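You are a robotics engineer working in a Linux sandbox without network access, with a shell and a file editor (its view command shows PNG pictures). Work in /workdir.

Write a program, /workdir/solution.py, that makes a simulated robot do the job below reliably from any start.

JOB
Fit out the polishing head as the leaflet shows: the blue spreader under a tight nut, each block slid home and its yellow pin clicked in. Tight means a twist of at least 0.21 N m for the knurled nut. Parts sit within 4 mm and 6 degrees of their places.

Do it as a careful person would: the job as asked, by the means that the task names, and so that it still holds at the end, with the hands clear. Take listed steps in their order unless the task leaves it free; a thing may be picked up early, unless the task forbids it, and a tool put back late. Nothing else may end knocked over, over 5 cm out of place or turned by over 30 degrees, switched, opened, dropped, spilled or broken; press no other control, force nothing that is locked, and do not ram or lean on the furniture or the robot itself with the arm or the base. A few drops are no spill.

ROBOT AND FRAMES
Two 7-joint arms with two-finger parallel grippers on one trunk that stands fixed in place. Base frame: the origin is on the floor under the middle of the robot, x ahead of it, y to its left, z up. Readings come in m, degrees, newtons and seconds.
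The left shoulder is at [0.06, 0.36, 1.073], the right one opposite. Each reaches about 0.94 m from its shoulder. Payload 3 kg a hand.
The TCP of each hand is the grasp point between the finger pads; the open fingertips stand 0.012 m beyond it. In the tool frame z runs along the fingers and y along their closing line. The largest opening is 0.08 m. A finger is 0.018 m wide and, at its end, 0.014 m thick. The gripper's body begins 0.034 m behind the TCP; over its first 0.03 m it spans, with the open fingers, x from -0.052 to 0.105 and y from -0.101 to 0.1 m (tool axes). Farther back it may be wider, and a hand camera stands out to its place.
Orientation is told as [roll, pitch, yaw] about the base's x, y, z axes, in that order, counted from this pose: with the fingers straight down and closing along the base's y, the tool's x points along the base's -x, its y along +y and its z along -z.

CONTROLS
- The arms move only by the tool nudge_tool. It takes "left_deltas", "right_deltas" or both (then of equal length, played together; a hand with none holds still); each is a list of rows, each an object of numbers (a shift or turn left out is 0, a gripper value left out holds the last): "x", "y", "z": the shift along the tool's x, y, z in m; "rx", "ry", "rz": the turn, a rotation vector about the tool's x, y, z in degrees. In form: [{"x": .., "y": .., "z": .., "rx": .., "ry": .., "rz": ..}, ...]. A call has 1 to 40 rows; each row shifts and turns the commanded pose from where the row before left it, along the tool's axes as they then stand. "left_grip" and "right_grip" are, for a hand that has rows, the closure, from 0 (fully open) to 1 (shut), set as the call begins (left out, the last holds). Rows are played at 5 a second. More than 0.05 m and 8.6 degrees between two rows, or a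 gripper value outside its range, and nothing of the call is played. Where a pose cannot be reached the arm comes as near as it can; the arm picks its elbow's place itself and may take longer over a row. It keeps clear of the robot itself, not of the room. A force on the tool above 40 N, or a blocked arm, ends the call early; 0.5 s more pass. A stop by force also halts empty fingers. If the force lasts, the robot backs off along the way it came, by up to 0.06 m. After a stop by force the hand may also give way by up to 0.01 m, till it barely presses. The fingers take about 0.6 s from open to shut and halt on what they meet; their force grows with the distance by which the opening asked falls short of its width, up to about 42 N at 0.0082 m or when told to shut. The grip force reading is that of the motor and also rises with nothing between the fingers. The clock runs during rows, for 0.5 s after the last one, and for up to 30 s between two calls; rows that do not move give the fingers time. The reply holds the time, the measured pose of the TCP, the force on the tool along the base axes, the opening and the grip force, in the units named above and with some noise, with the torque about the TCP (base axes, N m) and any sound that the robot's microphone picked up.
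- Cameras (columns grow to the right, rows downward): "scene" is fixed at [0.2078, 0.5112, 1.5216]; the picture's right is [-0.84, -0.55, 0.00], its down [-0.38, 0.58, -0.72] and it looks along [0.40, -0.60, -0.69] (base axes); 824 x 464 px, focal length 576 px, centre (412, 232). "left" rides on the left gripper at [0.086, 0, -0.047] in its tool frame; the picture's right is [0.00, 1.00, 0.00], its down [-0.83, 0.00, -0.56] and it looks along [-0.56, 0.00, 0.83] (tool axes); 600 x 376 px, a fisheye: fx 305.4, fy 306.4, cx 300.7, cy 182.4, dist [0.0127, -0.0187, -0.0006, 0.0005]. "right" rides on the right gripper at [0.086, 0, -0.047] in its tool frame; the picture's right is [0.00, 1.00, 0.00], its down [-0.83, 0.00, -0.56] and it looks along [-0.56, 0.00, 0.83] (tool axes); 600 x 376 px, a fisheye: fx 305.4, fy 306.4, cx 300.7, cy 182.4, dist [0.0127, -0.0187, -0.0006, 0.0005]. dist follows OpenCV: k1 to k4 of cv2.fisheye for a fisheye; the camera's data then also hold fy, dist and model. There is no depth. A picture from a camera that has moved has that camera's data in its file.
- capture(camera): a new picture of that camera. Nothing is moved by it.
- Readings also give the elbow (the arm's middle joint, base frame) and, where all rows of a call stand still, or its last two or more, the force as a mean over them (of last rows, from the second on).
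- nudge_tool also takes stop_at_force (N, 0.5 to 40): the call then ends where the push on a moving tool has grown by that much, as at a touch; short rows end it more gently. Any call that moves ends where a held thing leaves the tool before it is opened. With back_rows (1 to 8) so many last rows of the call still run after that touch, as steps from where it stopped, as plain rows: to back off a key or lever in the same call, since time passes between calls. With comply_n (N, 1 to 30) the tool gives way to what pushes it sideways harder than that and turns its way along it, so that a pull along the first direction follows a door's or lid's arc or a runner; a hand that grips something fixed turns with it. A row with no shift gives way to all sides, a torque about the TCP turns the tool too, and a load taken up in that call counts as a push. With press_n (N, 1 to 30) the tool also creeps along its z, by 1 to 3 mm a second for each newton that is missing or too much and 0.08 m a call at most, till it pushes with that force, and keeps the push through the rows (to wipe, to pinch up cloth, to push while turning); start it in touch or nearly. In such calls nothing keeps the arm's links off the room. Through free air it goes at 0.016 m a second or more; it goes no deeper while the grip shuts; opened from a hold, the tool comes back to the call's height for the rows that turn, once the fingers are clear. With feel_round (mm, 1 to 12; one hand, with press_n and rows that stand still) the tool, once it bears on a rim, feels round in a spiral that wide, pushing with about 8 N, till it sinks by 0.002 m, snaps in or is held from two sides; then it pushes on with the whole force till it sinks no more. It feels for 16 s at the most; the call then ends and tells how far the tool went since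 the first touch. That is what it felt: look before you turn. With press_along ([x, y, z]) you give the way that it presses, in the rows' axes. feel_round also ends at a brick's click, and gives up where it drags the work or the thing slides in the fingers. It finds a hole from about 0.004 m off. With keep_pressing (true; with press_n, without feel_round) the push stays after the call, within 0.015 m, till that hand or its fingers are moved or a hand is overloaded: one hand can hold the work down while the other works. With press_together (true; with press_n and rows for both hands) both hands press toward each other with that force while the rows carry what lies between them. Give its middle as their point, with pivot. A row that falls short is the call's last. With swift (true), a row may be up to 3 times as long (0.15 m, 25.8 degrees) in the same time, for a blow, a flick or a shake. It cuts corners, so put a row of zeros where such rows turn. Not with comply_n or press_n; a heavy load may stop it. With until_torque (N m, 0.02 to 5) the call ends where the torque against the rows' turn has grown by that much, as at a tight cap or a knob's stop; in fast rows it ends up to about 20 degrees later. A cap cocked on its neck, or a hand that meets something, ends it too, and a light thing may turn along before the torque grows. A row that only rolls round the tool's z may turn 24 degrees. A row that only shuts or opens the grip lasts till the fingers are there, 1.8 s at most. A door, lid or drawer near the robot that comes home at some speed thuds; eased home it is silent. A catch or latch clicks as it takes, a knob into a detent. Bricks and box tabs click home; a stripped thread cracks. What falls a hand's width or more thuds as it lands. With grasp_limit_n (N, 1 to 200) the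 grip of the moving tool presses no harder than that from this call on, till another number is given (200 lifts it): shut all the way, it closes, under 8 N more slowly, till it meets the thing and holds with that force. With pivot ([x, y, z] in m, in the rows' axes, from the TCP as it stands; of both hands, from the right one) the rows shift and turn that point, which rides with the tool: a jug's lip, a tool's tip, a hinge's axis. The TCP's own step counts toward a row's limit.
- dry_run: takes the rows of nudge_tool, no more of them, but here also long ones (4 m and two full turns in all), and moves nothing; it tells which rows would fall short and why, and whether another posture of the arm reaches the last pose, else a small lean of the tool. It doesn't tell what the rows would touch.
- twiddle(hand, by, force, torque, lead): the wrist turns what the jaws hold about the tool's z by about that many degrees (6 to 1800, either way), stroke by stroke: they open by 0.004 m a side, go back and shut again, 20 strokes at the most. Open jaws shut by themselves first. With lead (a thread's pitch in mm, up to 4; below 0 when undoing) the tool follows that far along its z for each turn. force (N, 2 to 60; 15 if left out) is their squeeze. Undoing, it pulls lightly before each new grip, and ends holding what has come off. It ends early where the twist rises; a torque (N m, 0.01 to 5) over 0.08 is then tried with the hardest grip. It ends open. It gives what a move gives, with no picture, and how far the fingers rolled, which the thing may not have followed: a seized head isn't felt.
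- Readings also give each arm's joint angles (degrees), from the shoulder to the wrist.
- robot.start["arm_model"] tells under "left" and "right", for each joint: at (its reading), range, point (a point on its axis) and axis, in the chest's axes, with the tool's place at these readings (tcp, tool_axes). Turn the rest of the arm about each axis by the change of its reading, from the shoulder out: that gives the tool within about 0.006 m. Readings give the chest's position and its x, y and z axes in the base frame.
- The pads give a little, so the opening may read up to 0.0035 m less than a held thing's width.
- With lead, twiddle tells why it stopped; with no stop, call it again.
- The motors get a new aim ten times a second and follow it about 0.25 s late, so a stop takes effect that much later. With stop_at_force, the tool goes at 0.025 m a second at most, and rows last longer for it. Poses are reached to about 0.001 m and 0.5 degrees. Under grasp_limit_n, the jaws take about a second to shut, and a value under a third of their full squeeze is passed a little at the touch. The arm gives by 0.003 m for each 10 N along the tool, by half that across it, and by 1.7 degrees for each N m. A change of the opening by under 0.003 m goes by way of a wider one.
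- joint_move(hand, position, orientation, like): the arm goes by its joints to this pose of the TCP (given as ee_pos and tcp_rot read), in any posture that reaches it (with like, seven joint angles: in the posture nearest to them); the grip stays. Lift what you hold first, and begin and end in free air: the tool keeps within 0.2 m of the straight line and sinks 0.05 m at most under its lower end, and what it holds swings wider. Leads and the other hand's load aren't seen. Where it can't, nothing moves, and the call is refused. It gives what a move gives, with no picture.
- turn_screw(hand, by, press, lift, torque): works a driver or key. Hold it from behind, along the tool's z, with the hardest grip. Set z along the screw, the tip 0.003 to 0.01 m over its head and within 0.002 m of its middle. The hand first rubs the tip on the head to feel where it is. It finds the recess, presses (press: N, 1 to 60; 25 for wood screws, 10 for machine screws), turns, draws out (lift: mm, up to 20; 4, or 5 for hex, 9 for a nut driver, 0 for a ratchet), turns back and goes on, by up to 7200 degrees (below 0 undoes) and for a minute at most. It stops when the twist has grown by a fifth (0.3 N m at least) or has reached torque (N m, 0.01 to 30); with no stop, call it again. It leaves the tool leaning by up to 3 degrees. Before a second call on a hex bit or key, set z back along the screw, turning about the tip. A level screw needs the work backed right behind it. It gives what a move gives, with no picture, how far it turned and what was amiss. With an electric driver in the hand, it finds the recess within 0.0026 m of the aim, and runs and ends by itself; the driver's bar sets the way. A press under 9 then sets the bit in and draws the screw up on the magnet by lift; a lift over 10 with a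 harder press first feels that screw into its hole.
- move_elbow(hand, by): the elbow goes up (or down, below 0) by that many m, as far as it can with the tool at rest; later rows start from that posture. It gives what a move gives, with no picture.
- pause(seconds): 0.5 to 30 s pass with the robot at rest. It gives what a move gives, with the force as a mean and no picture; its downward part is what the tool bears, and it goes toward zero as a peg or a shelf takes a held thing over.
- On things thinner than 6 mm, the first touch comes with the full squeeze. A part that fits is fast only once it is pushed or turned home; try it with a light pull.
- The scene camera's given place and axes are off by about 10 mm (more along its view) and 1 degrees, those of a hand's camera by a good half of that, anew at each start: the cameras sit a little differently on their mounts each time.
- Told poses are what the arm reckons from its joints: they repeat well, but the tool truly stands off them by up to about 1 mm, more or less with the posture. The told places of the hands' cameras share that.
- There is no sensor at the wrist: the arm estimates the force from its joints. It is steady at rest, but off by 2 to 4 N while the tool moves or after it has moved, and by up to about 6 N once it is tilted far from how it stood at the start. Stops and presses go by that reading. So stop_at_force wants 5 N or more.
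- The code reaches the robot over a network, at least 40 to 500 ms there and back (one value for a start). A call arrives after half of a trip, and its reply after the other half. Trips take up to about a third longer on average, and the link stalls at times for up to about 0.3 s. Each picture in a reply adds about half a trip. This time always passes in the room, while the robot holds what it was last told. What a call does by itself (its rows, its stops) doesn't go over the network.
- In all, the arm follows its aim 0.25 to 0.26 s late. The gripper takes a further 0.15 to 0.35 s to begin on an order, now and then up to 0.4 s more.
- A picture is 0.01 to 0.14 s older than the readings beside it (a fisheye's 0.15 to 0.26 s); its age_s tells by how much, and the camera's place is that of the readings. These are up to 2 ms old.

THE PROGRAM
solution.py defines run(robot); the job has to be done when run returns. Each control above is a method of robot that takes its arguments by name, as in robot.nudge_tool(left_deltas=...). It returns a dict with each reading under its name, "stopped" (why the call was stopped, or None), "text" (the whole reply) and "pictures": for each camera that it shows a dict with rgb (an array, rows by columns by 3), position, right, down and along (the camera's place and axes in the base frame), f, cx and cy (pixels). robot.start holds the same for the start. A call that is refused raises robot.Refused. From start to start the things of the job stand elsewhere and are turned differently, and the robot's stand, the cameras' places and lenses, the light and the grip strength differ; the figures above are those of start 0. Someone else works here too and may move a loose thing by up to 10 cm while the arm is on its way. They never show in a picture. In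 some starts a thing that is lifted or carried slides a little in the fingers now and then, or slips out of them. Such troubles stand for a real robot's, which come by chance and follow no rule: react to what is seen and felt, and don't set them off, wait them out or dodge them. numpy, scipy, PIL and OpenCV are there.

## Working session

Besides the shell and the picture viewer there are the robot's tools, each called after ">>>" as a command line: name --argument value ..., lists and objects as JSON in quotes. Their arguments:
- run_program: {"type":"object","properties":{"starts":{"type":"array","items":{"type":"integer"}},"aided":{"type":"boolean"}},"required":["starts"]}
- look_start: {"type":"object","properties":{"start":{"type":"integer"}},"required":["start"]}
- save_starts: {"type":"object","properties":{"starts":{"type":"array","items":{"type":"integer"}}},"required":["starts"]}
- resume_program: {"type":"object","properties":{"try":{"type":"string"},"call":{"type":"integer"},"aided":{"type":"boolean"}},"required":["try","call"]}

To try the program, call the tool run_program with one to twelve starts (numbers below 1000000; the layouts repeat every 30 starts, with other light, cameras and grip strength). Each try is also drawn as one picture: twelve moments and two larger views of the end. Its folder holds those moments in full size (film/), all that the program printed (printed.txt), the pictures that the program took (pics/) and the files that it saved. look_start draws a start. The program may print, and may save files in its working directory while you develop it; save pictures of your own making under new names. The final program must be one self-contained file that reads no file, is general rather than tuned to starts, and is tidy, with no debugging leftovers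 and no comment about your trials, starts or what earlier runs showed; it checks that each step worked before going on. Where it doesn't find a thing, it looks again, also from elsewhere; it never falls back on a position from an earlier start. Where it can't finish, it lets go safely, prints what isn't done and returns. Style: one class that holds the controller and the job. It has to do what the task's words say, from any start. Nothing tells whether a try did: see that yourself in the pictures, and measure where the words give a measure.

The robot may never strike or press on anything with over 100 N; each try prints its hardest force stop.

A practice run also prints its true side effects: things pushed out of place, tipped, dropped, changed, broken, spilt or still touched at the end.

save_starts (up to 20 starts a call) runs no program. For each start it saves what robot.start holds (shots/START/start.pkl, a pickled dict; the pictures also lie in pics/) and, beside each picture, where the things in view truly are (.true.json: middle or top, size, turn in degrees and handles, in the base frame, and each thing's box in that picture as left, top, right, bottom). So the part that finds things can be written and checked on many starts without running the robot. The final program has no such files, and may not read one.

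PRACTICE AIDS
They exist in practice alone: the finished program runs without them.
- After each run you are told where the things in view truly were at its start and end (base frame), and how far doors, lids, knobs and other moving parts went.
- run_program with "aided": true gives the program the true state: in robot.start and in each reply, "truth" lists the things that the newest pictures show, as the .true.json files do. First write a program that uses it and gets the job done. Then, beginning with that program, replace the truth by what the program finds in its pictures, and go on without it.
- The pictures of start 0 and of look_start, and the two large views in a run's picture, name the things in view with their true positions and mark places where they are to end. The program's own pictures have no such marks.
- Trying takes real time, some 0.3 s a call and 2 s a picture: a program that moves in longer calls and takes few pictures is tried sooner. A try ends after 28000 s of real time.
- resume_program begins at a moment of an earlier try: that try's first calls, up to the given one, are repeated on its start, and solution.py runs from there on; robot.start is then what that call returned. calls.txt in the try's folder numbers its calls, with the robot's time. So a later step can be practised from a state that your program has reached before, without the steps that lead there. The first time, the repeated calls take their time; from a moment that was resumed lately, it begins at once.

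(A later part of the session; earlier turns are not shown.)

```bash
cd /workdir/dev; sed -n 1,480p part2.py
```

```text
class HeadFitter:
    """The controller and the job."""

    def __init__(self, robot):
        self.robot = robot
        self.state = robot.start
        self.arm = {hand: self.read_arm(hand) for hand in HANDS}
        self.mount = {camera: np.zeros(6) for camera in robot.start["pictures"]}
        self.neutral = {}
        self.bench = BENCH_Z
        self.head, self.slot_yaw = None, 0.0
        self.head_for = {}
        self.loose, self.fitted = [], []
        self.clutter = set()
        self.firm_ground = []
        self.aim = {}
        self.held = None
        self.failed, self.ratings = [], {}
        self.unsettled, self.last_seen = set(), None

    # ---- moving

    def read_arm(self, hand):
        model = self.robot.start["arm_model"][hand]
        points, fingers = np.array(model["point"]), np.array(model["tool_axes"])[2]
        wrist_to_tcp = np.array(model["tcp"]) - points[5]
        length = wrist_to_tcp @ fingers
        shoulder = np.array(self.robot.start["chest position"]) + points[1]
        forearm = points[5] - points[3]
        return Record(shoulder=shoulder, upper=np.linalg.norm(points[3] - points[1]), fore=np.linalg.norm(forearm),
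                      crook=np.arccos(abs(forearm @ model["axis"][4]) / np.linalg.norm(forearm)),
                      length=length, offset=np.linalg.norm(wrist_to_tcp - length * fingers),
                      roll_range=model["range"][6],
                      rest=shoulder + ([0.33, 0.0, -0.02] if hand == "right" else [0.30, 0.26, -0.02]))

    def azimuth(self, hand, point):
        return bearing(point - self.arm[hand].shoulder)

    def middle_yaw(self, hand, point):
        """The yaw at a point that leaves the wrist as much room to turn one way as the other."""
        return self.azimuth(hand, point) - SIDE[hand] * np.mean(self.arm[hand].roll_range)

    def slack(self, hand, tcp, yaw, lean):
        """How much farther the arm could stretch at a pose; below zero it cannot take the pose well."""
        arm, axes = self.arm[hand], tool_axes(yaw, lean)
        to_flange = tcp - arm.length * axes[:, 2] - arm.shoulder
        free_roll = SIDE[hand] * (bearing(to_flange) - yaw)
        roll = free_roll + wrap(bearing([-to_flange @ axes[:, 0], SIDE[hand] * to_flange @ axes[:, 1]]) - free_roll)
        allowed = np.clip(roll, arm.roll_range[0] + 4, arm.roll_range[1] - 4)
        if abs(roll - allowed) > 12:
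            return -1.0
        a = np.radians(allowed)
        wrist = to_flange - arm.offset * (SIDE[hand] * np.sin(a) * axes[:, 1] - np.cos(a) * axes[:, 0])
        distance = np.linalg.norm(wrist)
        cosine = (arm.fore ** 2 + distance ** 2 - arm.upper ** 2) / (2 * arm.fore * distance)
        forearm_dip = np.arcsin(-wrist[2] / distance) + np.arccos(min(cosine, 1.0)) + arm.crook
        fingers_dip = np.arctan2(-axes[2, 2], axes[:, 2] @ heading(bearing(wrist)))
        if distance < 0.28 or np.degrees(fingers_dip - forearm_dip) < 12:
            return -1.0
        return arm.upper + arm.fore - distance

    def tcp(self, hand):
        return np.array(self.state[hand + "_ee_pos"], float)

    def axes(self, hand):
        roll, pitch, yaw = self.state[hand + "_tcp_rot"]
        return tool_axes(yaw, pitch, roll)

    def pose(self, hand):
        """The measured pose, its yaw counted on through full turns of the wrist."""
        _, lean, yaw = self.state[hand + "_tcp_rot"]
        swing, bend, roll = self.state[hand + "_joint angles"][4:]
        expected = self.azimuth(hand, self.tcp(hand)) - SIDE[hand] * (roll + swing * np.cos(np.radians(bend)))
        return self.tcp(hand), expected + wrap(yaw - expected), lean

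    def rows_through(self, hand, poses, step, turn):
        """Rows for nudge_tool that lead through the given poses."""
        last, axes = self.pose(hand), self.axes(hand)
        here, rows = last[0], []
        aim = self.aim.get(hand)
        if aim is not None and np.linalg.norm(aim[0] - here) < 0.002:
            # Rows shift the commanded pose, which lies between the last aim and the measured pose.
            here = (here + aim[0]) / 2
            axes = Rotation.from_matrix([axes, tool_axes(*aim[1:])]).mean().as_matrix()
        for pose in poses:
            swing = np.hypot(pose[1] - last[1], pose[2] - last[2])
            count = int(max(1, np.ceil(np.linalg.norm(pose[0] - last[0]) / step), np.ceil(swing / turn)))
            for share in np.arange(1, count + 1) / count:
                there, yaw, lean = (a + share * (b - a) for a, b in zip(last, pose))
                new_axes = tool_axes(yaw, lean)
                values = [*((there - here) @ axes), *Rotation.from_matrix(axes.T @ new_axes).as_rotvec(degrees=True)]
                rows.append(dict(zip(("x", "y", "z", "rx", "ry", "rz"), map(float, values))))
                here, axes = there, new_axes
            last = pose
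        return rows

    def play(self, hand, rows, opening=None, **options):
        """Plays rows; tells whether they ran to their end."""
        if any(rows) or "press_n" in options:
            self.aim[hand] = None
        if opening is not None:
            options[hand + "_grip"] = float(np.clip(1 - opening / 0.08, 0, 1))
        for first in range(0, len(rows), 40):
            self.state = self.robot.nudge_tool(**{hand + "_deltas": rows[first:first + 40]}, **options)
            if self.state["stopped"]:
                return False
        return True

    def move(self, hand, *poses, step=0.045, turn=7.5, rest=0, **options):
        reached = self.play(hand, self.rows_through(hand, poses, step, turn) + [{}] * rest, **options)
        if reached:
            self.aim[hand] = poses[-1]
        return reached

    def glide(self, hand, *poses, **options):
        """A move that should meet nothing."""
        if not self.move(hand, *poses, rest=1, **options):
            raise RuntimeError(f"the {hand} arm was stopped: {self.state['stopped']}")

    def settle(self, hand, pose):
        """Brings the tool exactly to a pose nearby, unless it meets something."""
        for _ in range(3):
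            if np.linalg.norm(self.tcp(hand) - pose[0]) < 0.0007 or not self.feel(hand, pose, force=10.0, step=0.006):
                break
        turn = Rotation.from_matrix(self.axes(hand).T @ tool_axes(*pose[1:])).magnitude()
        if np.linalg.norm(self.tcp(hand) - pose[0]) > 0.004 or np.degrees(turn) > 5:
            raise RuntimeError(f"the {hand} arm falls short of its aim")

    def feel(self, hand, pose, force=6.0, step=0.003):
        """Moves until the pose is reached or something is met; tells whether it was reached."""
        return self.move(hand, pose, step=step, rest=1, stop_at_force=force)

    def grip(self, hand, opening):
        self.play(hand, [{}] * 2, opening=opening)

    def rise(self, hand, height):
        self.glide(hand, raised(self.pose(hand), height), step=0.012)

    def travel(self, hand, tcp, yaw, lean, **options):
        """Goes to a pose over the top of the work, turning the wrist where the arm has room to."""
        here, yaw0, lean0 = self.pose(hand)
        depth = max(-(hand_points(0.08)[:, :3] @ tool_axes(0, tilt)[2]).min() for tilt in (lean0, lean))
        first, last = (np.array([p[0], p[1], max(p[2], self.bench + CARRY_HEIGHT + depth)]) for p in (here, tcp))
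        poses = [(first, yaw0, lean0)] if first[2] > here[2] else []
        shoulder = self.arm[hand].shoulder
        for share in np.linspace(0, 1, 7)[1:-1]:
            point, way, tilt = (a + share * (b - a) for a, b in zip((first, yaw0, lean0), (last, yaw, lean)))
            while self.slack(hand, point, way, tilt) < 0 < tilt - 5 and flat_distance(point, shoulder) < 0.75:
                tilt -= 5
            while -1 < self.slack(hand, point, way, tilt) < 0.02:
                point = point + 0.005 * heading(bearing(shoulder - point))
            poses.append((point, way, tilt))
        poses.append((last, yaw, lean))
        if last[2] > tcp[2]:
            poses.append((tcp, yaw, lean))
        self.glide(hand, *poses, **options)

    def park(self, hand):
        """Takes a hand out of the other arm's way, into a posture with the elbow up."""
        place = self.arm[hand].rest
        if np.linalg.norm(self.tcp(hand) - place) < 0.02:
            return
        yaw = self.azimuth(hand, place)
        tcp, way, lean = self.pose(hand)
        if tcp[2] < self.bench + 0.2:
            inward = 0.03 * heading(bearing(self.arm[hand].shoulder - tcp)) * (self.slack(hand, tcp, way, lean) < 0.05)
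            self.travel(hand, np.r_[(tcp + inward)[:2], self.bench + 0.2], way, lean)
        try:
            self.state = self.robot.joint_move(hand=hand, position=place.tolist(), orientation=[0.0, 0.0, yaw],
                                               like=[SIDE[hand] * yaw, -25.0, 0.0, 148.0, 0.0, 58.0, 0.0])
        except self.robot.Refused:
            self.travel(hand, place, yaw, 0.0)

    def use(self, hand):
        """Clears the way for a hand."""
        self.park("left" if hand == "right" else "right")

    # ---- seeing

    def look(self, hand):
        """A picture from a hand's camera, taken once the arm has come to rest."""
        self.state = self.robot.pause(seconds=0.5)
        picture = self.robot.capture(camera=hand)["pictures"][hand]
        if hand not in self.neutral:
            self.neutral[hand] = np.median(log_colours(picture["rgb"])[:FINGER_ROW], axis=(0, 1))
        return make_view(picture, self.mount[hand], self.neutral[hand])

    def among(self, view, thing=None):
        """The view with all that may hide a thing in it."""
        return changed(view, blockers=self.columns(self.others(thing) if thing else self.fitted))

    def stand(self, hand, target, turn, lean, distance):
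        """The pose from which a hand's camera looks at a point."""
        yaw = self.azimuth(hand, target) + SIDE[hand] * turn
        return target - tool_axes(yaw, lean) @ (CAMERA + distance * np.array([-0.5, 0.0, 0.866])), yaw, lean

    def look_at(self, hand, target, turn, lean, distance):
        """Takes a picture of a point with open fingers, or from as near to it as the arm reaches."""
        self.use(hand)
        tcp, yaw, lean = self.stand(hand, target, turn, lean, distance)
        shoulder = self.arm[hand].shoulder
        way = heading(bearing(shoulder - target)) * np.sign(flat_distance(tcp, shoulder) - 0.55)
        for _ in range(20):
            if self.slack(hand, tcp, yaw, lean) < 0.04:
                tcp = tcp + 0.01 * way
        self.travel(hand, tcp, yaw, lean, opening=0.08)
        return self.look(hand)

    def look_down(self, target):
        """Takes a wide picture of a point with the nearer hand, as nearly from above as that reaches."""
        hand = self.nearer_hand(target)
        lean = next((lean for lean in range(20, -15, -5)
                     if self.slack(hand, *self.stand(hand, target, 0, lean, 0.26)) > 0.04), -15)
        return self.look_at(hand, target, 0, lean, 0.26)

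    def nearer_hand(self, point):
        return min(HANDS, key=lambda hand: flat_distance(point, self.arm[hand].shoulder))

    def find_head(self):
        """Finds the head roughly by the pattern of its rails."""
        xs, ys, yaws = np.arange(0.1, 1.1, 0.003), np.arange(-0.6, 0.6, 0.003), np.arange(0.0, 90.0, 6.0)
        z = self.bench + DISC_HEIGHT + RAIL_TOP / 2
        scores = [match_head(make_view(picture, self.mount[camera], 0.0), xs, ys, z, yaws)
                  for camera, picture in self.robot.start["pictures"].items()]
        stands = [("right", 0.50, -0.15, 15.0), ("right", 0.58, -0.20, 0.0), ("right", 0.42, -0.25, 25.0),
                  ("left", 0.50, 0.15, 15.0), ("left", 0.58, 0.30, 0.0), ("left", 0.42, 0.20, 25.0)]
        for hand, x, y, lean in stands:
            self.use(hand)
            self.travel(hand, np.array([x, y, self.bench + 0.32]), 0.0, lean)
            scores.append(match_head(self.look(hand), xs, ys, z, yaws))
            best = np.max(scores, axis=0)
            k, i, j = np.unravel_index(np.argmax(best), best.shape)
            if best[k, i, j] > 0.6:
                self.head, self.slot_yaw = np.array([xs[i], ys[j], self.bench + DISC_HEIGHT]), yaws[k]
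                self.neutral.clear()
                return
        raise RuntimeError("the polishing head was not found")

    def calibrate(self, hand):
        """Measures the head, and how the hand's camera sits on its mount, from the four pin holes."""
        views, fit = [], np.r_[self.head, self.slot_yaw, self.mount[hand]]
        start = fit.copy()
        spread = np.array([0.02, 0.02, 0.0002 if self.head_for else 0.001, 5.0, *[0.005] * 3, *[0.012] * 3])

        def misfit(x):
            holes = hole_places(x[:3], x[3])
            errors = [project(remounted(view, x[4:]), holes[k]) - pixel for view, k, pixel in marks]
            return np.concatenate([*errors, 0.3 * (x - start) / spread])

        stands = [(0, 25, 0.26), (-70, 0, 0.19), (10, 0, 0.16), (90, 10, 0.19), (170, 8, 0.19),
                  (130, 15, 0.24), (45, 25, 0.22)]
        for count, stand in enumerate(stands, 1):
            views.append(self.look_at(hand, fit[:3], *stand))
            for reach in (0.02, 0.004):
                marks = []
                for view in views:
                    view = remounted(view, fit[4:])
                    for k, guess in enumerate(hole_places(fit[:3], fit[3])):
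                        hole = find_hole(view, guess, HOLE_RADIUS, reach)
                        if hole is not None:
                            marks.append((view, k, project(view, hole)))
                result = least_squares(misfit, fit, loss="cauchy" if reach < 0.01 else "soft_l1", x_scale=spread)
                fit = result.x
            good = np.sum(np.hypot(*result.fun[:2 * len(marks)].reshape(-1, 2).T) < 1.0)
            if count >= 5 and good >= 13:
                break
        if good < 9:
            raise RuntimeError(f"the {hand} camera could not make out the holes of the head")
        if not self.head_for:
            self.head, self.slot_yaw, self.bench = fit[:3], fit[3], fit[2] - DISC_HEIGHT
        self.mount[hand], self.head_for[hand] = fit[4:], fit[:3]
        for view in views:
            self.take_stock(remounted(view, fit[4:]))

    def head_error(self, hand, view, near):
        """How far the head lies from its noted place for this arm as it now stands, by the holes in view."""
        errors, weights = [self.head_for[hand] - self.head], [0.3]
        for guess in hole_places(self.head, self.slot_yaw):
            hole = find_hole(view, guess, HOLE_RADIUS, 0.003)
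            if hole is not None and flat_distance(hole, guess) < 0.003:
                errors.append(hole - guess)
                weights.append(3.0 if flat_distance(hole, near) < 0.01 else 0.5)
        return np.average(errors, axis=0, weights=weights) * [1, 1, 0]

    def in_work_area(self, point):
        x, y, _ = point - self.head
        return -0.4 < x < LEAFLET_FOOT and -0.26 < y < 0.6

    def is_astray(self, thing):
        """Whether a thing is anywhere but upright on the bench, or in the rack if it is a pin."""
        return bool(thing.tilt) or abs(thing.place[2] - self.bench - KINDS[thing.name].rest) > 0.003

    def take_stock(self, view):
        """Notes the loose things and the low clutter that a view shows around the head."""
        self.forget(*[old for old in self.loose if is_gone(self.among(view, old), old)])
        for thing in detect(self.among(view), self.bench):
            if not self.in_work_area(thing.place) or flat_distance(thing.place, self.head) < DISC_RADIUS:
                continue
            same = [old for old in self.loose if flat_distance(old.place, thing.place) < 0.02
                    and (old.name == "rack") == (thing.name == "rack")]
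            if any(map(self.is_astray, same)) or (thing.name in self.unsettled and not same):
                continue
            if all(thing.score / thing.range > old.score / old.range or thing.range < 0.22 for old in same):
                self.forget(*same)
                self.loose.append(thing)
        rows, columns = np.nonzero(cv2.erode(view.masks["salmon"], np.ones((3, 3))) > 0.7)
        points = cast(view, np.c_[columns, rows], self.bench + 0.005)
        steep = np.hypot(*(points - view.origin)[:, :2].T) < view.origin[2] - self.bench
        self.clutter.update(map(tuple, np.round(points[steep, :2] / 0.006).astype(int)))

    def forget(self, *things):
        self.loose = [old for old in self.loose if not any(old is thing for thing in things)]

    def others(self, thing):
        return [other for other in self.loose + self.fitted if not is_same(other, thing)]

    def missing(self):
        """The kinds of which a part has been neither fitted nor found."""
        return lacking(self.loose + self.fitted)

    def examine(self, view, name, spot):
        """Looks from three more sides at a spot that a view shows, and notes the part if it lies there."""
        def merit(pose):
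            rays = np.array([eye_of(pose)] + [other.origin for other in views]) - spot
            rays /= np.linalg.norm(rays, axis=1)[:, None]
            return np.arccos(min((rays[1:] @ rays[0]).max(), 1.0)) - 1.5 * self.hidden(pose, guess, view.blockers)

        hand, views = self.nearer_hand(spot), [view]
        guess = part(name, spot - KINDS[name].hull.mean(0) + 0.005 * UP)
        stands = [self.stand(hand, spot, turn, lean, 0.2) for turn, lean in product(range(-60, 181, 40), (-10, 5, 22))]
        stands = [pose for pose in stands
                  if self.slack(hand, *pose) > 0.03 and self.clearance(pose, 0.08, view.blockers) > 0.02]
        self.use(hand)
        for _ in range(min(3, len(stands))):
            self.travel(hand, *max(stands, key=merit), opening=0.08)
            views.append(changed(self.look(hand), blockers=view.blockers))
        thing = locate(views, name, spot, self.bench)
        if thing.score > 0.55 and not any(is_same(thing, other) for other in self.loose + self.fitted):
            self.loose.append(thing)

    def survey(self):
        """Looks over the bench from one place after another until all parts are known.

        Parts of an unsettled kind may have fallen and lie anyhow, so each is examined from several sides.
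        """
        def take_in(view):
            self.take_stock(view)
            view = changed(view, blockers=self.columns(self.loose + self.fitted))
            for name in self.unsettled:
                for spot in traces(view, name, self.loose + self.fitted, self.bench):
                    if name in self.missing() and self.in_work_area(spot) and seen.count(nearest(spot)) < 2:
                        seen.append(nearest(spot))
                        self.examine(view, name, spot)

        def nearest(spot):
            return next((old for old in seen if flat_distance(old, spot) < 0.02), tuple(spot))

        seen = []
        stands = [("left", -0.10, 0.26, 0.32), ("left", -0.01, 0.14, 0.22), ("right", -0.12, -0.02, 0.30),
                  ("right", 0.0, -0.14, 0.22), ("left", -0.06, 0.44, 0.26), ("left", -0.16, 0.12, 0.22),
                  ("right", -0.18, -0.10, 0.22), ("left", 0.06, 0.14, 0.18)]
        if self.last_seen is not None:
            around = [self.last_seen, *(self.head + [x, y, 0.0] for x, y in ((-0.15, 0.0), (0.04, 0.1), (0.04, -0.1)))]
            for target in sorted(around, key=lambda point: flat_distance(point, self.last_seen)):
                if self.missing():
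                    take_in(self.look_down(np.r_[target[:2], self.bench + 0.03]))
        for hand, x, y, distance in stands:
            if self.missing():
                take_in(self.look_at(hand, self.head + [x, y, -DISC_HEIGHT], 0, 20, distance))

    # ---- planning

    def columns(self, things, clutter=()):
        """The head, some things and the clutter, as upright columns."""
        x, y, z = self.head
        rows = [(x, y, 0, DISC_RADIUS, DISC_RADIUS, DISC_RADIUS, z), (x, y, 0, 0.005, 0.005, 0.005, z + STUD_TOP),
                (x, y, self.slot_yaw, HUB_HALF, HUB_HALF, 0, z + HUB_TOP)]
        for yaw, side in product(self.slot_yaw + 90.0 * np.arange(4), (-0.5, 0.5)):
            middle = self.head + turned(yaw) @ [(RAIL_START + RAIL_END) / 2, side * (RAIL_INNER + RAIL_OUTER), 0]
            rows.append((*middle[:2], yaw, (RAIL_END - RAIL_START) / 2, (RAIL_OUTER - RAIL_INNER) / 2, 0, z + RAIL_TOP))
        for thing in things:
            rows += columns_of(thing)
        rows += [(0.006 * i, 0.006 * j, 0, 0.008, 0.008, 0.008, self.bench + 0.01) for i, j in clutter]
        return np.array(rows)

    def clearance(self, pose, opening, columns):
        """The least room around the hand at a pose."""
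        tcp, yaw, lean = pose
        shape = hand_points(round(opening, 3))
        points = tcp + shape[:, :3] @ tool_axes(yaw, lean).T
        points[:, 2] -= shape[:, 3]
        if points[:, 2].min() < self.bench:
            return -1.0
        reach = np.where(columns[:, 6] > points[shape[:, 3] > 0, 2].min() - 0.01, 0.13, 0.06)
        near = np.hypot(*(columns[:, :2] - tcp[:2]).T) - columns[:, 3] < reach
        # Heights are known much better than places, so room underneath counts four times.
        room = gaps(points * [1, 1, 4], columns[near] * [1, 1, 1, 1, 1, 1, 4]).min(1, initial=1.0) - shape[:, 3]
        to_leaflet = (self.head - points + [LEAFLET_FOOT, 0, -DISC_HEIGHT]) @ turned(pitch=LEAFLET_SLOPE)[:, 0]
        return min(room.min(), to_leaflet.min())

    def hidden(self, pose, thing, columns):
        """The share of a thing that the hand's camera cannot see at a pose."""
        return 1 - in_sight(eye_of(pose), hull_of(thing), columns).mean()

    def best_yaw(self, hand, grasp, spot, columns):
        """The least cost of holding a part at a spot, which is a thing or a seat, and the tool's yaw for that."""
        best, is_seat = (np.inf, None), hasattr(spot, "entry")
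        if flat_distance(spot.place, self.arm["left" if hand == "right" else "right"].rest) < 0.27:
            return best
        middle, favourite = self.middle_yaw(hand, spot.place), self.azimuth(hand, spot.place)
        if is_seat and spot.final and spot.name == "nut":
            favourite = middle + NUT_STROKE / 2
        stops = [changed(spot, place=place) for place in (spot.entry if is_seat else [spot.place])]
        sweep = 0.0 if is_seat else grasp.sweep
        plays = [0.006] if is_seat else np.linspace(0.012, 0.08 - grasp.width, 3) if sweep else [0.012]
        turns = [(grasp.turn, grasp.width)] if spot.tilt % 180 else KINDS[spot.name].turns
        for turn, width in turns:
            yaw = middle + wrap(spot.yaw + turn - middle)
            poses = [holding(grasp, stop, yaw, sweep) for stop in stops]
            slack = min(self.slack(hand, *pose) for pose in poses)
            if width != grasp.width or slack < 0.004:
                continue
            cost = 40 * (1 - ramp(slack, 0, 0.035)) ** 2 + 0.02 * abs(yaw - favourite)
            cost += 30 * sum(tried == hand and flat_distance(place, spot.place) < 0.01 and abs(way - yaw) < 25
                             for tried, place, way in self.failed)
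            if is_seat and spot.final:
                cost += 3 + 3 * np.cos(np.radians(turn)) * (spot.name in ("block", "pin"))
            if cost >= best[0]:
                continue
            room = min(self.clearance(pose, width + play, columns) for pose, play in product(poses, plays))
            if room > (0.0 if is_seat and spot.name != "pin" else -0.004):
                cost += 40 * (1 - min(room / 0.006, 1.0)) ** 2
                if not is_seat and cost < best[0]:
                    cost += 30 * self.hidden(raised(poses[0], HOVER), spot, columns) ** 2
                best = min(best, (cost, yaw), key=lambda pair: pair[0])
        return best

    def plan(self, things, seat, without=None, limit=np.inf):
        """The best way of taking one of the things and setting it on a seat with one hand, or None.

        Where the things stand for a later state of a known thing, that one is left out of the picture.
        """
        def rated(spot, columns, *more):
            key = (hand, grasp.lean, grasp.offset, grasp.width, grasp.turn, *spot.place, spot.yaw, spot.tilt, *more)
            if key not in self.ratings:
                self.ratings[key] = self.best_yaw(hand, grasp, spot, columns)
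            return self.ratings[key]

        best = None
        at_seat = self.columns(self.others(without) if without else self.loose + self.fitted, self.clutter)
        for thing in things:
            at_thing = self.columns(self.others(without or thing), self.clutter)
            for grasp, hand in product(grasps(thing, seat), HANDS):
                cost = grasp.cost + 3 * (np.linalg.norm(self.tcp(hand) - self.arm[hand].rest) < 0.02)
                if cost >= limit or (thing.tilt and cost + rated(thing, at_thing, grasp.sweep)[0] >= limit):
                    continue
                placing, place_yaw = rated(seat, at_seat)
                if cost + placing < limit:
                    picking, pick_yaw = rated(thing, at_thing, grasp.sweep)
                    if cost + placing + picking < limit:
                        limit = cost + placing + picking
                        best = changed(grasp, hand=hand, cost=limit, thing=thing, seat=seat,
                                       pick_yaw=pick_yaw, place_yaw=place_yaw)
        return best

    def bench_seats(self, thing, tilt):
        """Free places on the bench for a thing at a tilt, the roomiest and handiest first."""
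        shape = changed(thing, tilt=tilt, spin=thing.spin * bool(tilt))
        low, high = extent_of(shape)
        ground = cv2.convexHull(np.array(self.firm_ground, np.float32))
        spots = level_grid(np.arange(-0.3, 0.0, 0.02), np.arange(-0.2, 0.45, 0.02), 0.0).reshape(-1, 3)
        spots = np.array([p for p in spots + self.head - DISC_HEIGHT * UP
                          if cv2.pointPolygonTest(ground, (float(p[0]), float(p[1])), True) > -0.005])
        room = gaps(spots, self.columns(self.others(thing), self.clutter)).min(1) - np.hypot(*(high - low)[:2]) / 2
        handiness = np.minimum(room, 0.075 if tilt else 0.035) - 0.1 * np.hypot(spots[:, 0] - 0.55, spots[:, 1])
        best = [i for i in np.argsort(-handiness) if room[i] > 0.005][:12]
        yaws = range(0, 360, 45) if tilt % 180 else range(0, 180, 45) if thing.name == "block" else [0]
        return [stopover(shape, spots[i] - turned(yaw) @ np.r_[(low + high)[:2] / 2, low[2]], yaw)
                for i, yaw in product(best, yaws)]
```

```bash
cd /workdir/dev; sed -n 480,920p part2.py
```

```text
    def disc_seats(self, thing):
        """Places between the slots, where the hand can lean far out over the rim.

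        A fallen pin is stood upright there, and an overturned spreader on its edge so that it falls upright.
        """
        if (thing.name, thing.tilt) == ("spreader", 180):
            shape, orbit, height = changed(thing, tilt=72), 0.067, 0.024
        elif thing.name == "pin" and thing.tilt:
            shape, orbit, height = changed(thing, tilt=0), 0.085, 0.0
        else:
            return []
        return [stopover(shape, self.head + orbit * heading(way) + height * UP, way + 180)
                for way in self.slot_yaw + np.arange(45.0, 360.0, 90.0)]

    def plan_among(self, thing, seats, without=None, limit=np.inf):
        """The best way of taking a thing to any of the seats, or None."""
        best = None
        for seat in seats:
            best = self.plan([thing], seat, without, best.cost - 10 if best else limit) or best
        return best

    def plan_by_bench(self, thing, tilts, seats, known, limit):
        """The first move of a way to one of the seats, with a stop on the bench for each of the tilts, or None."""
        if not tilts:
            return self.plan_among(thing, seats, known, limit)
        for stop in self.bench_seats(known, tilts[0]):
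            first = self.plan([thing], stop, known, limit)
            if first and self.plan_by_bench(at_rest(stop), tilts[1:], seats, known, limit):
                return first
        return None

    def routes(self, thing):
        """For a thing that has gone astray, the tilts at which to set it down on its way, the shortest way first."""
        height = middle_of(thing)[2] - self.bench
        if thing.name == "pin" and not thing.tilt:
            return [()]
        if (thing.name, thing.tilt) in (("pin", 90), ("spreader", 180)):
            return [(), (thing.tilt,)] if height < 0.012 else [(thing.tilt,)]
        falls_right = at_rest(thing).tilt == at_rest(changed(thing, tilt=righted(thing))).tilt
        return [(righted(thing),), (thing.tilt,) if falls_right else (thing.tilt, righted(thing))]

    def plan_for(self, seats):
        """The next move towards the open seats of a kind. What has gone astray is cleared up first."""
        things, self.ratings = [thing for thing in self.loose if thing.name == seats[0].name], {}
        for thing in filter(self.is_astray, things):
            under = [seat for seat in seats if is_on(thing, seat)]
            goals = under or seats + self.disc_seats(thing)
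            for limit, tilts in product((60, np.inf), [()] if under else self.routes(thing)):
                if plan := self.plan_by_bench(thing, tilts, goals, thing, limit):
                    return plan
        things = [thing for thing in things if not self.is_astray(thing)]
        best = self.plan(things, seats[0])
        for thing in things:
            if thing.name != "pin" and (best is None or best.cost > 70):
                self.ratings = {}
                if plan := self.plan_by_bench(thing, (0,), seats[:1], thing, best.cost - 20 if best else np.inf):
                    return plan
        if best is None:
            raise RuntimeError(f"no {seats[0].name} could be found and brought to its place")
        return best

    # ---- handling

    def pick(self, plan):
        """Takes the planned thing; tells whether it was still as planned for."""
        hand, thing, opening = plan.hand, plan.thing, 0.08 if plan.sweep else plan.width + 0.012
        self.last_seen = thing.place
        self.use(hand)
        pose = holding(plan, thing, plan.pick_yaw, plan.sweep)
        room = self.clearance(pose, opening, self.columns(self.others(thing)))
        hover = HOVER if self.hidden(raised(pose, HOVER), thing, self.columns(self.others(thing))) < 0.5 else 0.12
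        self.travel(hand, *raised(pose, hover), opening=opening)
        above = self.among(self.look(hand), thing)
        seen = measure([above], thing)
        self.forget(thing)
        if seen.score > 0.45:
            self.loose.append(seen)
        self.take_stock(above)
        period = 360.0 if thing.tilt else KINDS[thing.name].period
        turn = wrap(seen.yaw - thing.yaw, period) if period else 0.0
        if seen.score <= 0.45 or flat_distance(seen.place, thing.place) > 0.008 or abs(turn) > 15:
            return False
        pose = holding(plan, seen, plan.pick_yaw + turn, plan.sweep)
        if self.clearance(pose, opening, self.columns(self.others(seen))) < min(room - 0.002, 0.0):
            return False
        self.glide(hand, raised(pose, 0.035))
        self.feel(hand, raised(pose, 0.002), force=7.0, step=0.005)
        if self.tcp(hand)[2] - pose[0][2] > 0.005:
            raise RuntimeError(f"the fingers met something on their way down to the {thing.name}")
        near = self.among(self.look(hand), seen)
        if exposure(near, seen) > 0.6:
            closer = measure([above, near], seen, free_height=True)
            if closer.score < 0.3:
                raise RuntimeError(f"the {thing.name} is not between the fingers")
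            if thing.name != "pin":
                seen = changed(closer, place=np.r_[closer.place[:2], max(closer.place[2], seen.place[2])])
        self.settle(hand, holding(plan, seen, pose[1], plan.sweep))
        self.clasp(plan)
        self.forget(*[other for other in self.loose if is_same(other, seen)])
        seen.place = seen.place + plan.sweep * heading(pose[1] + 90)
        self.held, plan.thing, plan.pick_yaw = plan, seen, pose[1]
        gripped = self.look(hand)
        plan.in_hand = (seen.place - self.tcp(hand)) @ self.axes(hand) * [1, 0, 1] - [0, plan.offset[1], 0]
        plan.sag = sag(gripped, self.held_part(plan, seen, plan.pick_yaw))
        self.lift(plan)
        return True

    def clasp(self, plan):
        """Shuts the fingers gently, and firmly once they have the part between them."""
        for force, tolerance in ((12.0, 0.006), (200.0, 0.003)):
            self.play(plan.hand, [{}] * 2, opening=0.0, grasp_limit_n=force)
            if not self.holds(plan, tolerance):
                raise RuntimeError(f"the fingers missed the {plan.thing.name}")

    def holds(self, plan, tolerance=0.004):
        return abs(self.state[plan.hand + "_grip_width"] - plan.width + 0.001) < tolerance

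    def lift(self, plan):
        """Lifts the held part, first drawing it out from under the rim of the disc or the lips of the rails."""
        thing, (tcp, yaw, lean) = plan.thing, self.pose(plan.hand)
        column = np.array(columns_of(thing)[0])
        outward = heading(bearing(column[:3] - self.head))
        extent = np.abs(outward @ turned(thing.yaw))[:2] @ (column[3:5] - column[5]) + column[5]
        clear = 0.0
        if thing.place[2] < self.head[2] - 0.02 and (thing.name != "pin" or self.is_astray(thing)):
            clear, tcp = DISC_RADIUS + extent + 0.003, tcp + 0.003 * UP
        elif thing.name == "block" and thing.place[2] < self.head[2] + 0.003:
            clear = BLOCK_ENTRY
        tcp = tcp + max(0.0, clear - flat_distance(column, self.head)) * outward
        self.glide(plan.hand, (tcp, yaw, lean), (tcp + 0.02 * UP, yaw, lean), step=0.005)

    def held_part(self, plan, spot, yaw):
        """The part in the hand, while the tool is turned as it would be to hold it at a spot with that yaw."""
        place = self.tcp(plan.hand) + self.axes(plan.hand) @ plan.in_hand
        way = spot.yaw if spot.tilt else plan.thing.yaw + yaw - plan.pick_yaw
        return part(spot.name, place, way, spot.tilt, plan.thing.spin)

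    def bring(self, plan, spot, yaw, height):
        """Carries the held part to a height over a spot; gives the pose that would set it there."""
        hand = plan.hand
        pose = holding(plan, spot, yaw)
        self.travel(hand, *raised(pose, height + 0.012))
        view = self.look(hand)
        if not self.holds(plan):
            raise RuntimeError(f"the {spot.name} has left the fingers")
        slid = sag(view, self.held_part(plan, spot, yaw)) - plan.sag
        if slid > 0.004:
            plan.in_hand = plan.in_hand - slid * UP @ self.axes(hand)
        tcp = spot.place - tool_axes(*pose[1:]) @ plan.in_hand
        if flat_distance(spot.place, self.head) < DISC_RADIUS:
            tcp += self.head_error(hand, view, spot.place)
        self.settle(hand, raised((tcp, *pose[1:]), height))
        return tcp, *pose[1:]

    def press(self, hand, force, **options):
        """Pushes straight down with a force."""
        down = [float(value) for value in -UP @ self.axes(hand)]
        self.play(hand, [{}] * 5, press_n=force, press_along=down, **options)

    def release(self, plan):
        self.grip(plan.hand, plan.width + 0.006)
        self.held = None
        self.rise(plan.hand, 0.04)

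    def set_down(self, plan, spot, yaw):
        """Sets the held part on the bench, or back where it was taken from."""
        hand = plan.hand
        pose = self.bring(plan, spot, yaw, 0.016)
        self.feel(hand, raised(pose, -0.003))
        if spot.name == "pin" and not self.is_astray(spot) and self.tcp(hand)[2] - pose[0][2] > 0.006:
            self.press(hand, 8.0, feel_round=5.0)
        self.release(plan)
        self.last_seen = spot.place
        self.take_stock(self.look(hand))

    def fit_spreader(self, plan):
        hand = plan.hand
        pose = self.bring(plan, plan.seat, plan.place_yaw, STUD_TOP - HUB_TOP + 0.004)
        self.feel(hand, raised(pose, -0.003))
        if self.tcp(hand)[2] - pose[0][2] > 0.012:
            self.press(hand, 8.0, feel_round=4.0)
        if self.tcp(hand)[2] - pose[0][2] > 0.012:
            raise RuntimeError("the spreader did not go over the stud")
        self.release(plan)

    def roll(self, hand, angle, step, lead=0.0, shift=np.zeros(3), **options):
        """Turns the tool clockwise about its own axis, following a thread; tells how far it got."""
        before, count = self.pose(hand)[1], int(max(1, np.ceil(abs(angle) / step)))
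        rows = [dict(zip("xyz", map(float, shift @ self.axes(hand))))] if shift.any() else []
        self.play(hand, rows + [{"rz": angle / count, "z": lead * angle / 360 / count}] * count, **options)
        return before - self.pose(hand)[1]

    def regrip_nut(self, plan, tcp, yaw, opening):
        """Opens the fingers, turns back to a yaw and takes the nut again."""
        hand = plan.hand
        self.grip(hand, plan.width + 0.01)
        self.held = None
        self.roll(hand, self.pose(hand)[1] - yaw, 24, shift=tcp - self.tcp(hand))
        for _ in range(2):
            if np.linalg.norm(tcp - self.tcp(hand)) > 0.0015:
                self.roll(hand, 0.0, 24, shift=tcp - self.tcp(hand))
        self.grip(hand, opening)
        if not self.holds(plan):
            raise RuntimeError("the nut is not on the stud")

    def tighten(self, plan, tcp, yaw):
        """Turns the nut slowly with the hardest grip; tells whether it withstood the torque twice running."""
        for angle in (60.0, 24.0):
            self.regrip_nut(plan, tcp, yaw, 0.0)
            self.roll(plan.hand, angle, 3, THREAD_PITCH, until_torque=NUT_TORQUE)
            if "torque" not in (self.state["stopped"] or ""):
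                return False
            self.roll(plan.hand, 12.0, 3)
        return True

    def fit_nut(self, plan):
        hand = plan.hand
        pose = self.bring(plan, plan.seat, plan.place_yaw, THREAD_LENGTH + 0.005)
        if self.feel(hand, raised(pose, 0.003), step=0.002):
            raise RuntimeError("the nut missed the stud")
        self.play(hand, [{"z": 0.001}])
        self.wind_nut(plan, pose[0])

    def wind_nut(self, plan, axis):
        """Winds the nut down stroke by stroke and tightens it."""
        hand, tcp = plan.hand, np.r_[axis[:2], plan.seat.place[2] + 0.019]
        middle, wound = self.middle_yaw(hand, tcp), 0.0
        for _ in range(16):
            stroke = self.pose(hand)[1] - middle + NUT_STROKE / 2
            wound += self.roll(hand, stroke, 20, THREAD_PITCH, until_torque=0.3)
            nearly_home = wound * THREAD_PITCH / 360 > 0.85 * THREAD_LENGTH
            if (self.state["stopped"] or nearly_home) and self.tighten(plan, tcp, middle + 30):
                self.release(plan)
                return
            self.regrip_nut(plan, tcp, middle + NUT_STROKE / 2, plan.width - 0.006)
        raise RuntimeError("the nut did not come tight")

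    def fit_block(self, plan):
        hand, (entry, home) = plan.hand, plan.seat.entry
        tcp, yaw, lean = self.bring(plan, changed(plan.seat, place=entry), plan.place_yaw, RAIL_TOP + 0.003)
        self.feel(hand, (tcp - 0.003 * UP, yaw, lean))
        inward = (home - entry) / np.linalg.norm(home - entry)
        for force, back in ((14.0, 0.0), (20.0, 0.004), (26.0, 0.004)):
            if back:
                self.feel(hand, (self.tcp(hand) - back * inward, yaw, lean), force=20.0)
            self.grip(hand, plan.width + 0.004)
            self.grip(hand, 0.0)
            goal = np.r_[(tcp + home - entry)[:2], self.tcp(hand)[2] - 0.0007]
            self.feel(hand, (goal + 0.008 * inward, yaw, lean), force=force)
            short = (goal - self.tcp(hand)) @ inward
            if short < 0.003:
                break
        if short > 0.008:
            self.feel(hand, (goal + entry - home, yaw, lean), force=30.0)
            raise RuntimeError("the block did not slide home")
        self.release(plan)

    def fit_pin(self, plan):
        hand = plan.hand
        tcp, yaw, lean = self.bring(plan, plan.seat, plan.place_yaw, PIN_SHANK + 0.004)
        free = self.clearance((tcp, yaw, lean), plan.width, self.columns(self.fitted)) > 0.0005
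        for shift in (0.0, 0.004, -0.004):
            pose = (tcp + shift * heading(yaw), yaw, lean)
            if shift:
                self.rise(hand, 0.005)
                self.glide(hand, raised(pose, self.tcp(hand)[2] - tcp[2]))
            self.feel(hand, raised(pose, 0.002), step=0.002)
            touch = self.tcp(hand)[2]
            self.press(hand, 20.0 if free else 8.0, feel_round=3.0)
            clicked = self.heard_click()
            if clicked or self.tcp(hand)[2] < max(touch - 0.004, tcp[2] + PIN_SHANK - 0.004):
                self.release(plan)
                if not clicked:
                    self.press_pin(hand, plan.seat, yaw, lean)
                return
        raise RuntimeError("the pin did not find its hole")

    def press_pin(self, hand, seat, yaw, lean):
        """Presses a pin that stands in its hole home with the shut fingertips."""
        self.grip(hand, 0.0)
        fingertip = tool_axes(yaw, lean) @ [-0.009 * np.clip(lean / 10, -1, 1), 0, 0.012]
        pose = (seat.place + self.head_for[hand] - self.head + 0.036 * UP - fingertip, yaw, lean)
        self.settle(hand, raised(pose, 0.014))
        self.feel(hand, pose, step=0.002)
        self.press(hand, 28.0)
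        home = self.heard_click() or self.tcp(hand)[2] < pose[0][2] + 0.002
        self.rise(hand, 0.04)
        self.grip(hand, 0.05)
        if not home:
            raise RuntimeError("the pin did not click in")

    def secure(self, plan):
        """Tightens a nut, or clicks in a pin, that is found on its seat."""
        hand, seat = plan.hand, plan.seat
        tcp, yaw, lean = holding(plan, seat, plan.place_yaw)
        self.use(hand)
        self.travel(hand, tcp + 0.03 * UP, yaw, lean, opening=plan.width + 0.012)
        if seat.name == "pin":
            self.press_pin(hand, seat, yaw, lean)
        elif seat.name == "nut":
            tcp = tcp + self.head_error(hand, self.look(hand), seat.place)
            self.settle(hand, (tcp + 0.003 * UP, yaw, lean))
            self.clasp(plan)
            self.wind_nut(plan, tcp)
        self.forget(plan.thing)

    def heard_click(self):
        return "snap" in str(self.state.get("heard"))

    # ---- the job

    def seats(self):
        """The places on the head, in the order of the leaflet; of blocks and pins, the farthest first."""
        def seat(name, entry, place, yaw=self.slot_yaw, leans=None):
            return part(name, place, yaw, entry=entry, leans=leans, final=True)

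        hub = self.head + HUB_TOP * UP
        nut = hub + 0.009 * UP
        upright = next(([0] if lean == 0 else [lean, -lean] for lean in range(0, 9) for hand in HANDS
                        if self.slack(hand, nut + 0.016 * UP, self.azimuth(hand, nut), -lean) > 0.005), [0])
        seats = [seat("spreader", [hub], hub), seat("nut", [nut], nut, leans=upright)]
        away = self.head - self.arm["right"].shoulder
        slots = sorted(self.slot_yaw + 90.0 * np.arange(4), key=lambda yaw: -away @ heading(yaw))
        for yaw in slots:
            entry, home = (self.head + radius * heading(yaw) for radius in (BLOCK_ENTRY, BLOCK_HOME))
            seats.append(seat("block", [entry, home], home, yaw))
        for yaw in slots:
            hole = self.head + HOLE_ORBIT * heading(yaw)
            seats.append(seat("pin", [hole - 0.006 * UP], hole - PIN_SHANK * UP, yaw))
        return seats

    def attempt(self, step, *arguments):
        """Takes a step that may go wrong; tells whether it went well."""
        try:
            step(*arguments)
            return True
        except (RuntimeError, self.robot.Refused) as trouble:
            print("Trouble:", trouble)
            return False

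    def put_back(self, plan):
        self.rise(plan.hand, 0.02)
        self.set_down(plan, plan.thing, plan.pick_yaw)

    def recover(self, plan):
        """Marks the pose at which a move went wrong, puts back what is still held, and takes the hand up."""
        hand, tcp = plan.hand, self.tcp(plan.hand)
        self.unsettled.add(plan.thing.name)
        self.last_seen = tcp
        if not self.held or self.holds(plan):
            poses = (hand, plan.thing.place, plan.pick_yaw), (hand, plan.seat.place, plan.place_yaw)
            self.failed.append(min(poses, key=lambda pose: flat_distance(pose[1], tcp)))
        if self.held and self.holds(plan):
            self.attempt(self.put_back, plan)
        self.held = None
        self.grip(hand, min(0.08, self.state[hand + "_grip_width"] + 0.008))
        self.move(hand, raised(self.pose(hand), max(0.0, self.bench + 0.14 - self.tcp(hand)[2])), step=0.012)

    def shows_seated(self, hand, view, seat):
        """Whether a view shows the part on a seat."""
        view = self.among(view, seat)
        place = seat.place + self.head_error(hand, view, seat.place)
        seen = measure([view], changed(seat, place=place))
        askew = seat.name == "block" and abs(wrap(seen.yaw - seat.yaw, 180.0)) > 6
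        return seen.score > 0.45 and flat_distance(seen.place, place) < 0.004 and not askew

    def is_seated(self, hand, seat):
        """Whether the part is on a seat; where the first look leaves a doubt, the hand looks from elsewhere."""
        return self.shows_seated(hand, self.look(hand), seat) or any(
            self.shows_seated(hand, self.look_at(hand, self.head, turn, lean, 0.2), seat)
            for turn, lean in ((0, 15), (90, 10), (170, 8)))

    def carry_out(self, plan):
        """Makes a planned move, and notes the part as fitted if it is then seen on its seat."""
        fitters = {"spreader": self.fit_spreader, "nut": self.fit_nut, "block": self.fit_block, "pin": self.fit_pin}
        seat = plan.seat
        if not seat.final:
            if self.pick(plan):
                self.set_down(plan, seat, plan.place_yaw)
            return
        if is_on(plan.thing, seat):
            self.secure(plan)
        elif self.pick(plan):
            fitters[seat.name](plan)
        else:
            return
        if not self.is_seated(plan.hand, seat):
            raise RuntimeError(f"the {seat.name} is not in its place")
        self.fitted.append(seat)

    def fit(self, seats):
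        """Fits a part on one of the open seats of its kind, starting afresh after any trouble."""
        count = len(self.fitted)
        for _ in range(12):
            self.attempt(self.survey)
            plan = self.plan_for(seats)
            if not self.attempt(self.carry_out, plan):
                self.recover(plan)
            if len(self.fitted) > count:
                return
        raise RuntimeError(f"the {seats[0].name} could not be fitted")

    def open_seats(self, seats):
        return [seat for seat in seats if not any(seat is done for done in self.fitted)]

    def inspect(self):
        """Looks over the head from two sides and strikes out the parts that are no longer in their places."""
        for turn, lean in ((170, 8), (0, 15)):
            view = self.look_at(self.nearer_hand(self.head), self.head, turn, lean, 0.2)
            self.fitted = [seat for seat in self.fitted if not is_gone(self.among(view, seat), seat)]
        self.unsettled.update(self.missing())
        self.last_seen = self.head

    def fit_out(self):
        self.find_head()
        for hand in HANDS:
            self.calibrate(hand)
        self.survey()
        self.firm_ground = [thing.place[:2] for thing in self.loose] + [self.head[:2]]
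        self.unsettled = {"pin", *self.missing()}
        seats = self.seats()
        for _ in range(3):
            while todo := self.open_seats(seats):
                self.fit([seat for seat in todo if seat.name == todo[0].name])
            self.inspect()
            if not self.open_seats(seats):
                return

    def run(self):
        self.attempt(self.fit_out)
        for hand in sorted(HANDS, key=lambda hand: -flat_distance(self.tcp(hand), self.arm[hand].rest)):
            self.attempt(self.park, hand)
        undone = ", ".join(f"{count} x {name}" for name, count in lacking(self.fitted).items())
        print(f"Not fitted: {undone}" if undone else "The polishing head is fitted out.")


def run(robot):
    HeadFitter(robot).run()
```

```bash
cd /workdir/dev; cat exp2.py; cat mk.sh; cat tr.sh; cat w.sh; cat ed.py; sed -n 330,372p part1.py
```

```text
def run(robot):
    import time
    R = Logged(robot); f = HeadFitter(R); t0 = time.process_time()
    try:
        f.run()
    except Exception:
        traceback.print_exc(file=_LOG[0]); builtins.print(traceback.format_exc()[-300:])
    finally:
        print('head', f.head, f.slot_yaw, f.head_for, 'cpu', time.process_time() - t0)
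        R.save(head=f.head, slot_yaw=f.slot_yaw, mount=f.mount, neutral=f.neutral, head_for=f.head_for)
#!/bin/bash
# mk.sh [exp.py]: builds core.py and solution.py (with the dev harness when an experiment file is given)
cd /workdir/dev; cat part1.py part2.py > core.py
if [ -n "$1" ]; then cat core.py harness.py wrap.py $1 > ../solution.py; else cp core.py ../solution.py; fi
#!/bin/bash
# tr.sh RUN : troubles per start
for d in /workdir/runs/$1_*; do echo "== ${d##*/} $(grep -o 'cpu [0-9]*' $d/trace.txt)"; awk '/^  \[[0-9]+\]/{c=$1} /^Trouble|^Giving|^Not fitted|^Traceback|locate|pick = False|left the tool|passed its limit|blocked|heard.: \[?.(thud|crack)/{ if ($0 ~ /^  \[/) {match($0,/STOP:.*/); print "   ",c,substr($0,RSTART,120)} else if ($0 !~ /^!|Error/) print "   ",c,substr($0,1,130)}' $d/trace.txt; done
#!/bin/bash
# w.sh RUN START from to : trace window by call number
awk -v a=$3 -v b=$4 '/^  \[[0-9]+\]/{c=substr($1,2)+0} c>=a&&c<=b' /workdir/runs/$1_start$2/trace.txt | sed -e 's/ e\[[^]]*\]//' -e 's/; the commanded pose[^{]*//' -e 's/(.* hand): the force on the tool changed by as much as was asked/force/' -e 's/stopped in row/row/' -e 's/deltas: //' -e 's/nudge //' -e 's/, / /g' | cut -c1-${5:-220}
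"""tiny edit helpers: from ed import *; load('part2.py'); rep(a,b); method(name,new); func(name,new); save()"""
import re
S={}
def load(p): S['p']=p; S['s']=open(p).read()
def save(): open(S['p'],'w').write(S['s'])
def rep(a,b):
    assert S['s'].count(a)==1,(S['s'].count(a),a)
    S['s']=S['s'].replace(a,b)
def method(name,new):
    s=S['s']; m=re.search(r'^    def '+name+r'\(.*?(?=^    def |^    # ----|^\ndef |\Z)',s,re.S|re.M); assert m,name
    new=new.strip('\n'); S['s']=s[:m.start()]+(new+'\n\n' if new else '')+s[m.end():]
def func(name,new):
    s=S['s']; m=re.search(r'^def '+name+r'\(.*?(?=^def |^@|^# |^[A-Z]|\Z)',s,re.S|re.M); assert m,name
    new=new.strip('\n'); S['s']=s[:m.start()]+(new+'\n\n\n' if new else '')+s[m.end():]
    return np.dstack([level[..., :2] - level[..., 1:], level.mean(2)])


def colour_masks(rgb, neutral):
    """From 0 to 1, how far each pixel has the colours of the parts, of the rack and of the stone mat."""
    red, yellow, light = np.moveaxis(log_colours(rgb) - neutral, -1, 0)
    glint = ramp(rgb[..., 0].astype(np.float32), 235, 252)
    salmon = ramp(red - yellow, 0.08, 0.14) * ramp(red, 0.15, 0.22) * ramp(light, -0.4, -0.15)
    masks = {"blue": ramp(-yellow, 0.12, 0.3),
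             "brass": ramp(yellow * (1 + 3 * glint), 0.15, 0.45),
             "yellow": ramp(yellow, 0.45, 0.75),
             "brown": ramp(red + yellow, 0.12, 0.3) * ramp(red - yellow, -0.1, -0.03) * (1 - salmon),
             "tan": ramp(yellow, 0.1, 0.26) * ramp(yellow - red, 0.02, 0.1),
             "salmon": salmon}
    return {name: mask.astype(np.float32) for name, mask in masks.items()}


def make_view(picture, mount, neutral):
    u, _, vt = np.linalg.svd(np.array([picture["right"], picture["down"], picture["along"]], float).T)
    view = Record(rgb=np.asarray(picture["rgb"]), told_axes=u @ vt,
                  told_origin=np.array(picture["position"], float),
                  centre=np.array([picture["cx"], picture["cy"]], float),
                  focal=np.array([picture["f"], picture.get("fy", picture["f"])], float),
                  dist=np.array(picture["dist"], float) if picture.get("model") == "fisheye" else None)
    view.grey = view.rgb.astype(np.float32).mean(2)
    view.masks = colour_masks(view.rgb, neutral)
    view.blockers = np.zeros((0, 7))
    return remounted(view, mount)


def level_grid(xs, ys, z):
    return np.stack(np.broadcast_arrays(xs[:, None], ys[None, :], z), -1)


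def match_head(view, xs, ys, z, yaws):
    """How well the pattern of the eight rails fits at each yaw and each place of a level grid."""
    cell = xs[1] - xs[0]
    half = int(0.072 / cell)
    pixels = project(view, level_grid(xs, ys, z))
    seen = in_frame(view, pixels).astype(np.uint8)
    red = sample(np.log(view.rgb[..., 0].astype(np.float32) + 8), pixels)
    red = np.minimum(red - cv2.GaussianBlur(red, (0, 0), 0.015 / cell), 0.3) * seen
    ticks = np.arange(-half, half + 1) * cell
```

```bash
cd /workdir/runs; ls | tail -30; for d in 019_*; do echo "== $d $(grep -c 'until_torque.: 0.28' $d/trace.txt)"; done; grep -n "until_torque" 019_start212/trace.txt | cut -c1-330 | head -40; cat /workdir/dev/harness.py
```

```text
017_start124
017_start126
017_start127
017_start130
017_start133
017_start137
018_start200
018_start201
018_start202
018_start203
018_start204
018_start205
018_start206
018_start207
018_start208
018_start209
018_start210
018_start211
019_start200
019_start201
019_start204
019_start205
019_start212
019_start213
019_start214
019_start215
019_start216
019_start217
019_start218
019_start219
== 019_start200 0
== 019_start201 0
== 019_start204 0
== 019_start205 0
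== 019_start212 0
== 019_start213 0
== 019_start214 0
== 019_start215 0
== 019_start216 0
== 019_start217 0
== 019_start218 0
== 019_start219 0


# ======================= dev harness =======================
import pickle, traceback, builtins
_LOG = []
def print(*a, **k):
    if not _LOG: _LOG.append(open('trace.txt', 'w', buffering=1))
    builtins.print(*a, file=_LOG[0])
class Logged:
    def __init__(s, robot):
        s._r = robot; s.start = robot.start; s.Refused = robot.Refused; s.log = []; s.n = 0; s.tag = ''; s.quiet = False
    def __getattr__(s, name):
        f = getattr(s._r, name)
        def call(**kw):
            r = f(**kw); s.n += 1
            h = kw.get('hand') or kw.get('camera') or ('left' if 'left_deltas' in kw else 'right')
            if name == 'capture':
                s.log.append(dict(tag=f'c{s.n} {s.tag}', cam=h, pic=r['pictures'][h], truth=r.get('truth'), state={k: v for k, v in r.items() if k not in ('pictures', 'truth', 'text')}))
                print(f'  [{s.n}] pic#{len(s.log)-1} {h}')
            elif name != 'dry_run':
                o = {k: (len(v) if k.endswith('deltas') else (round(v, 3) if isinstance(v, float) else v)) for k, v in kw.items() if k not in ('hand', 'press_along', 'position', 'orientation', 'like', 'pivot')}
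                extra = {k: v for k, v in r.items() if k not in s.start and k != 'truth' and 'mean force' not in k and 'allow a turn' not in k and not k.startswith(('stopped', 'stops so'))}
                print(f"  [{s.n}] {name[:5]} {h[0]} {str(o).replace(chr(39),'').replace('right_','').replace('left_','')} t{r['time']} {r[h+'_ee_pos']} {r[h+'_tcp_rot']} F{r[h+'_contact_force']} Tz{r[h+'_torque'][2]} w{r[h+'_grip_width']} q{[round(q) for q in r[h+'_joint angles']]} e{[round(q,2) for q in r[h+'_elbow']]}", ('STOP:' + r['stopped'][:110]) if r['stopped'] else '', extra or '')
            return r
        return call
    def save(s, **extra):
        pickle.dump(s.log, open('log.pkl', 'wb')); pickle.dump(extra, open('extra.pkl', 'wb'))
```

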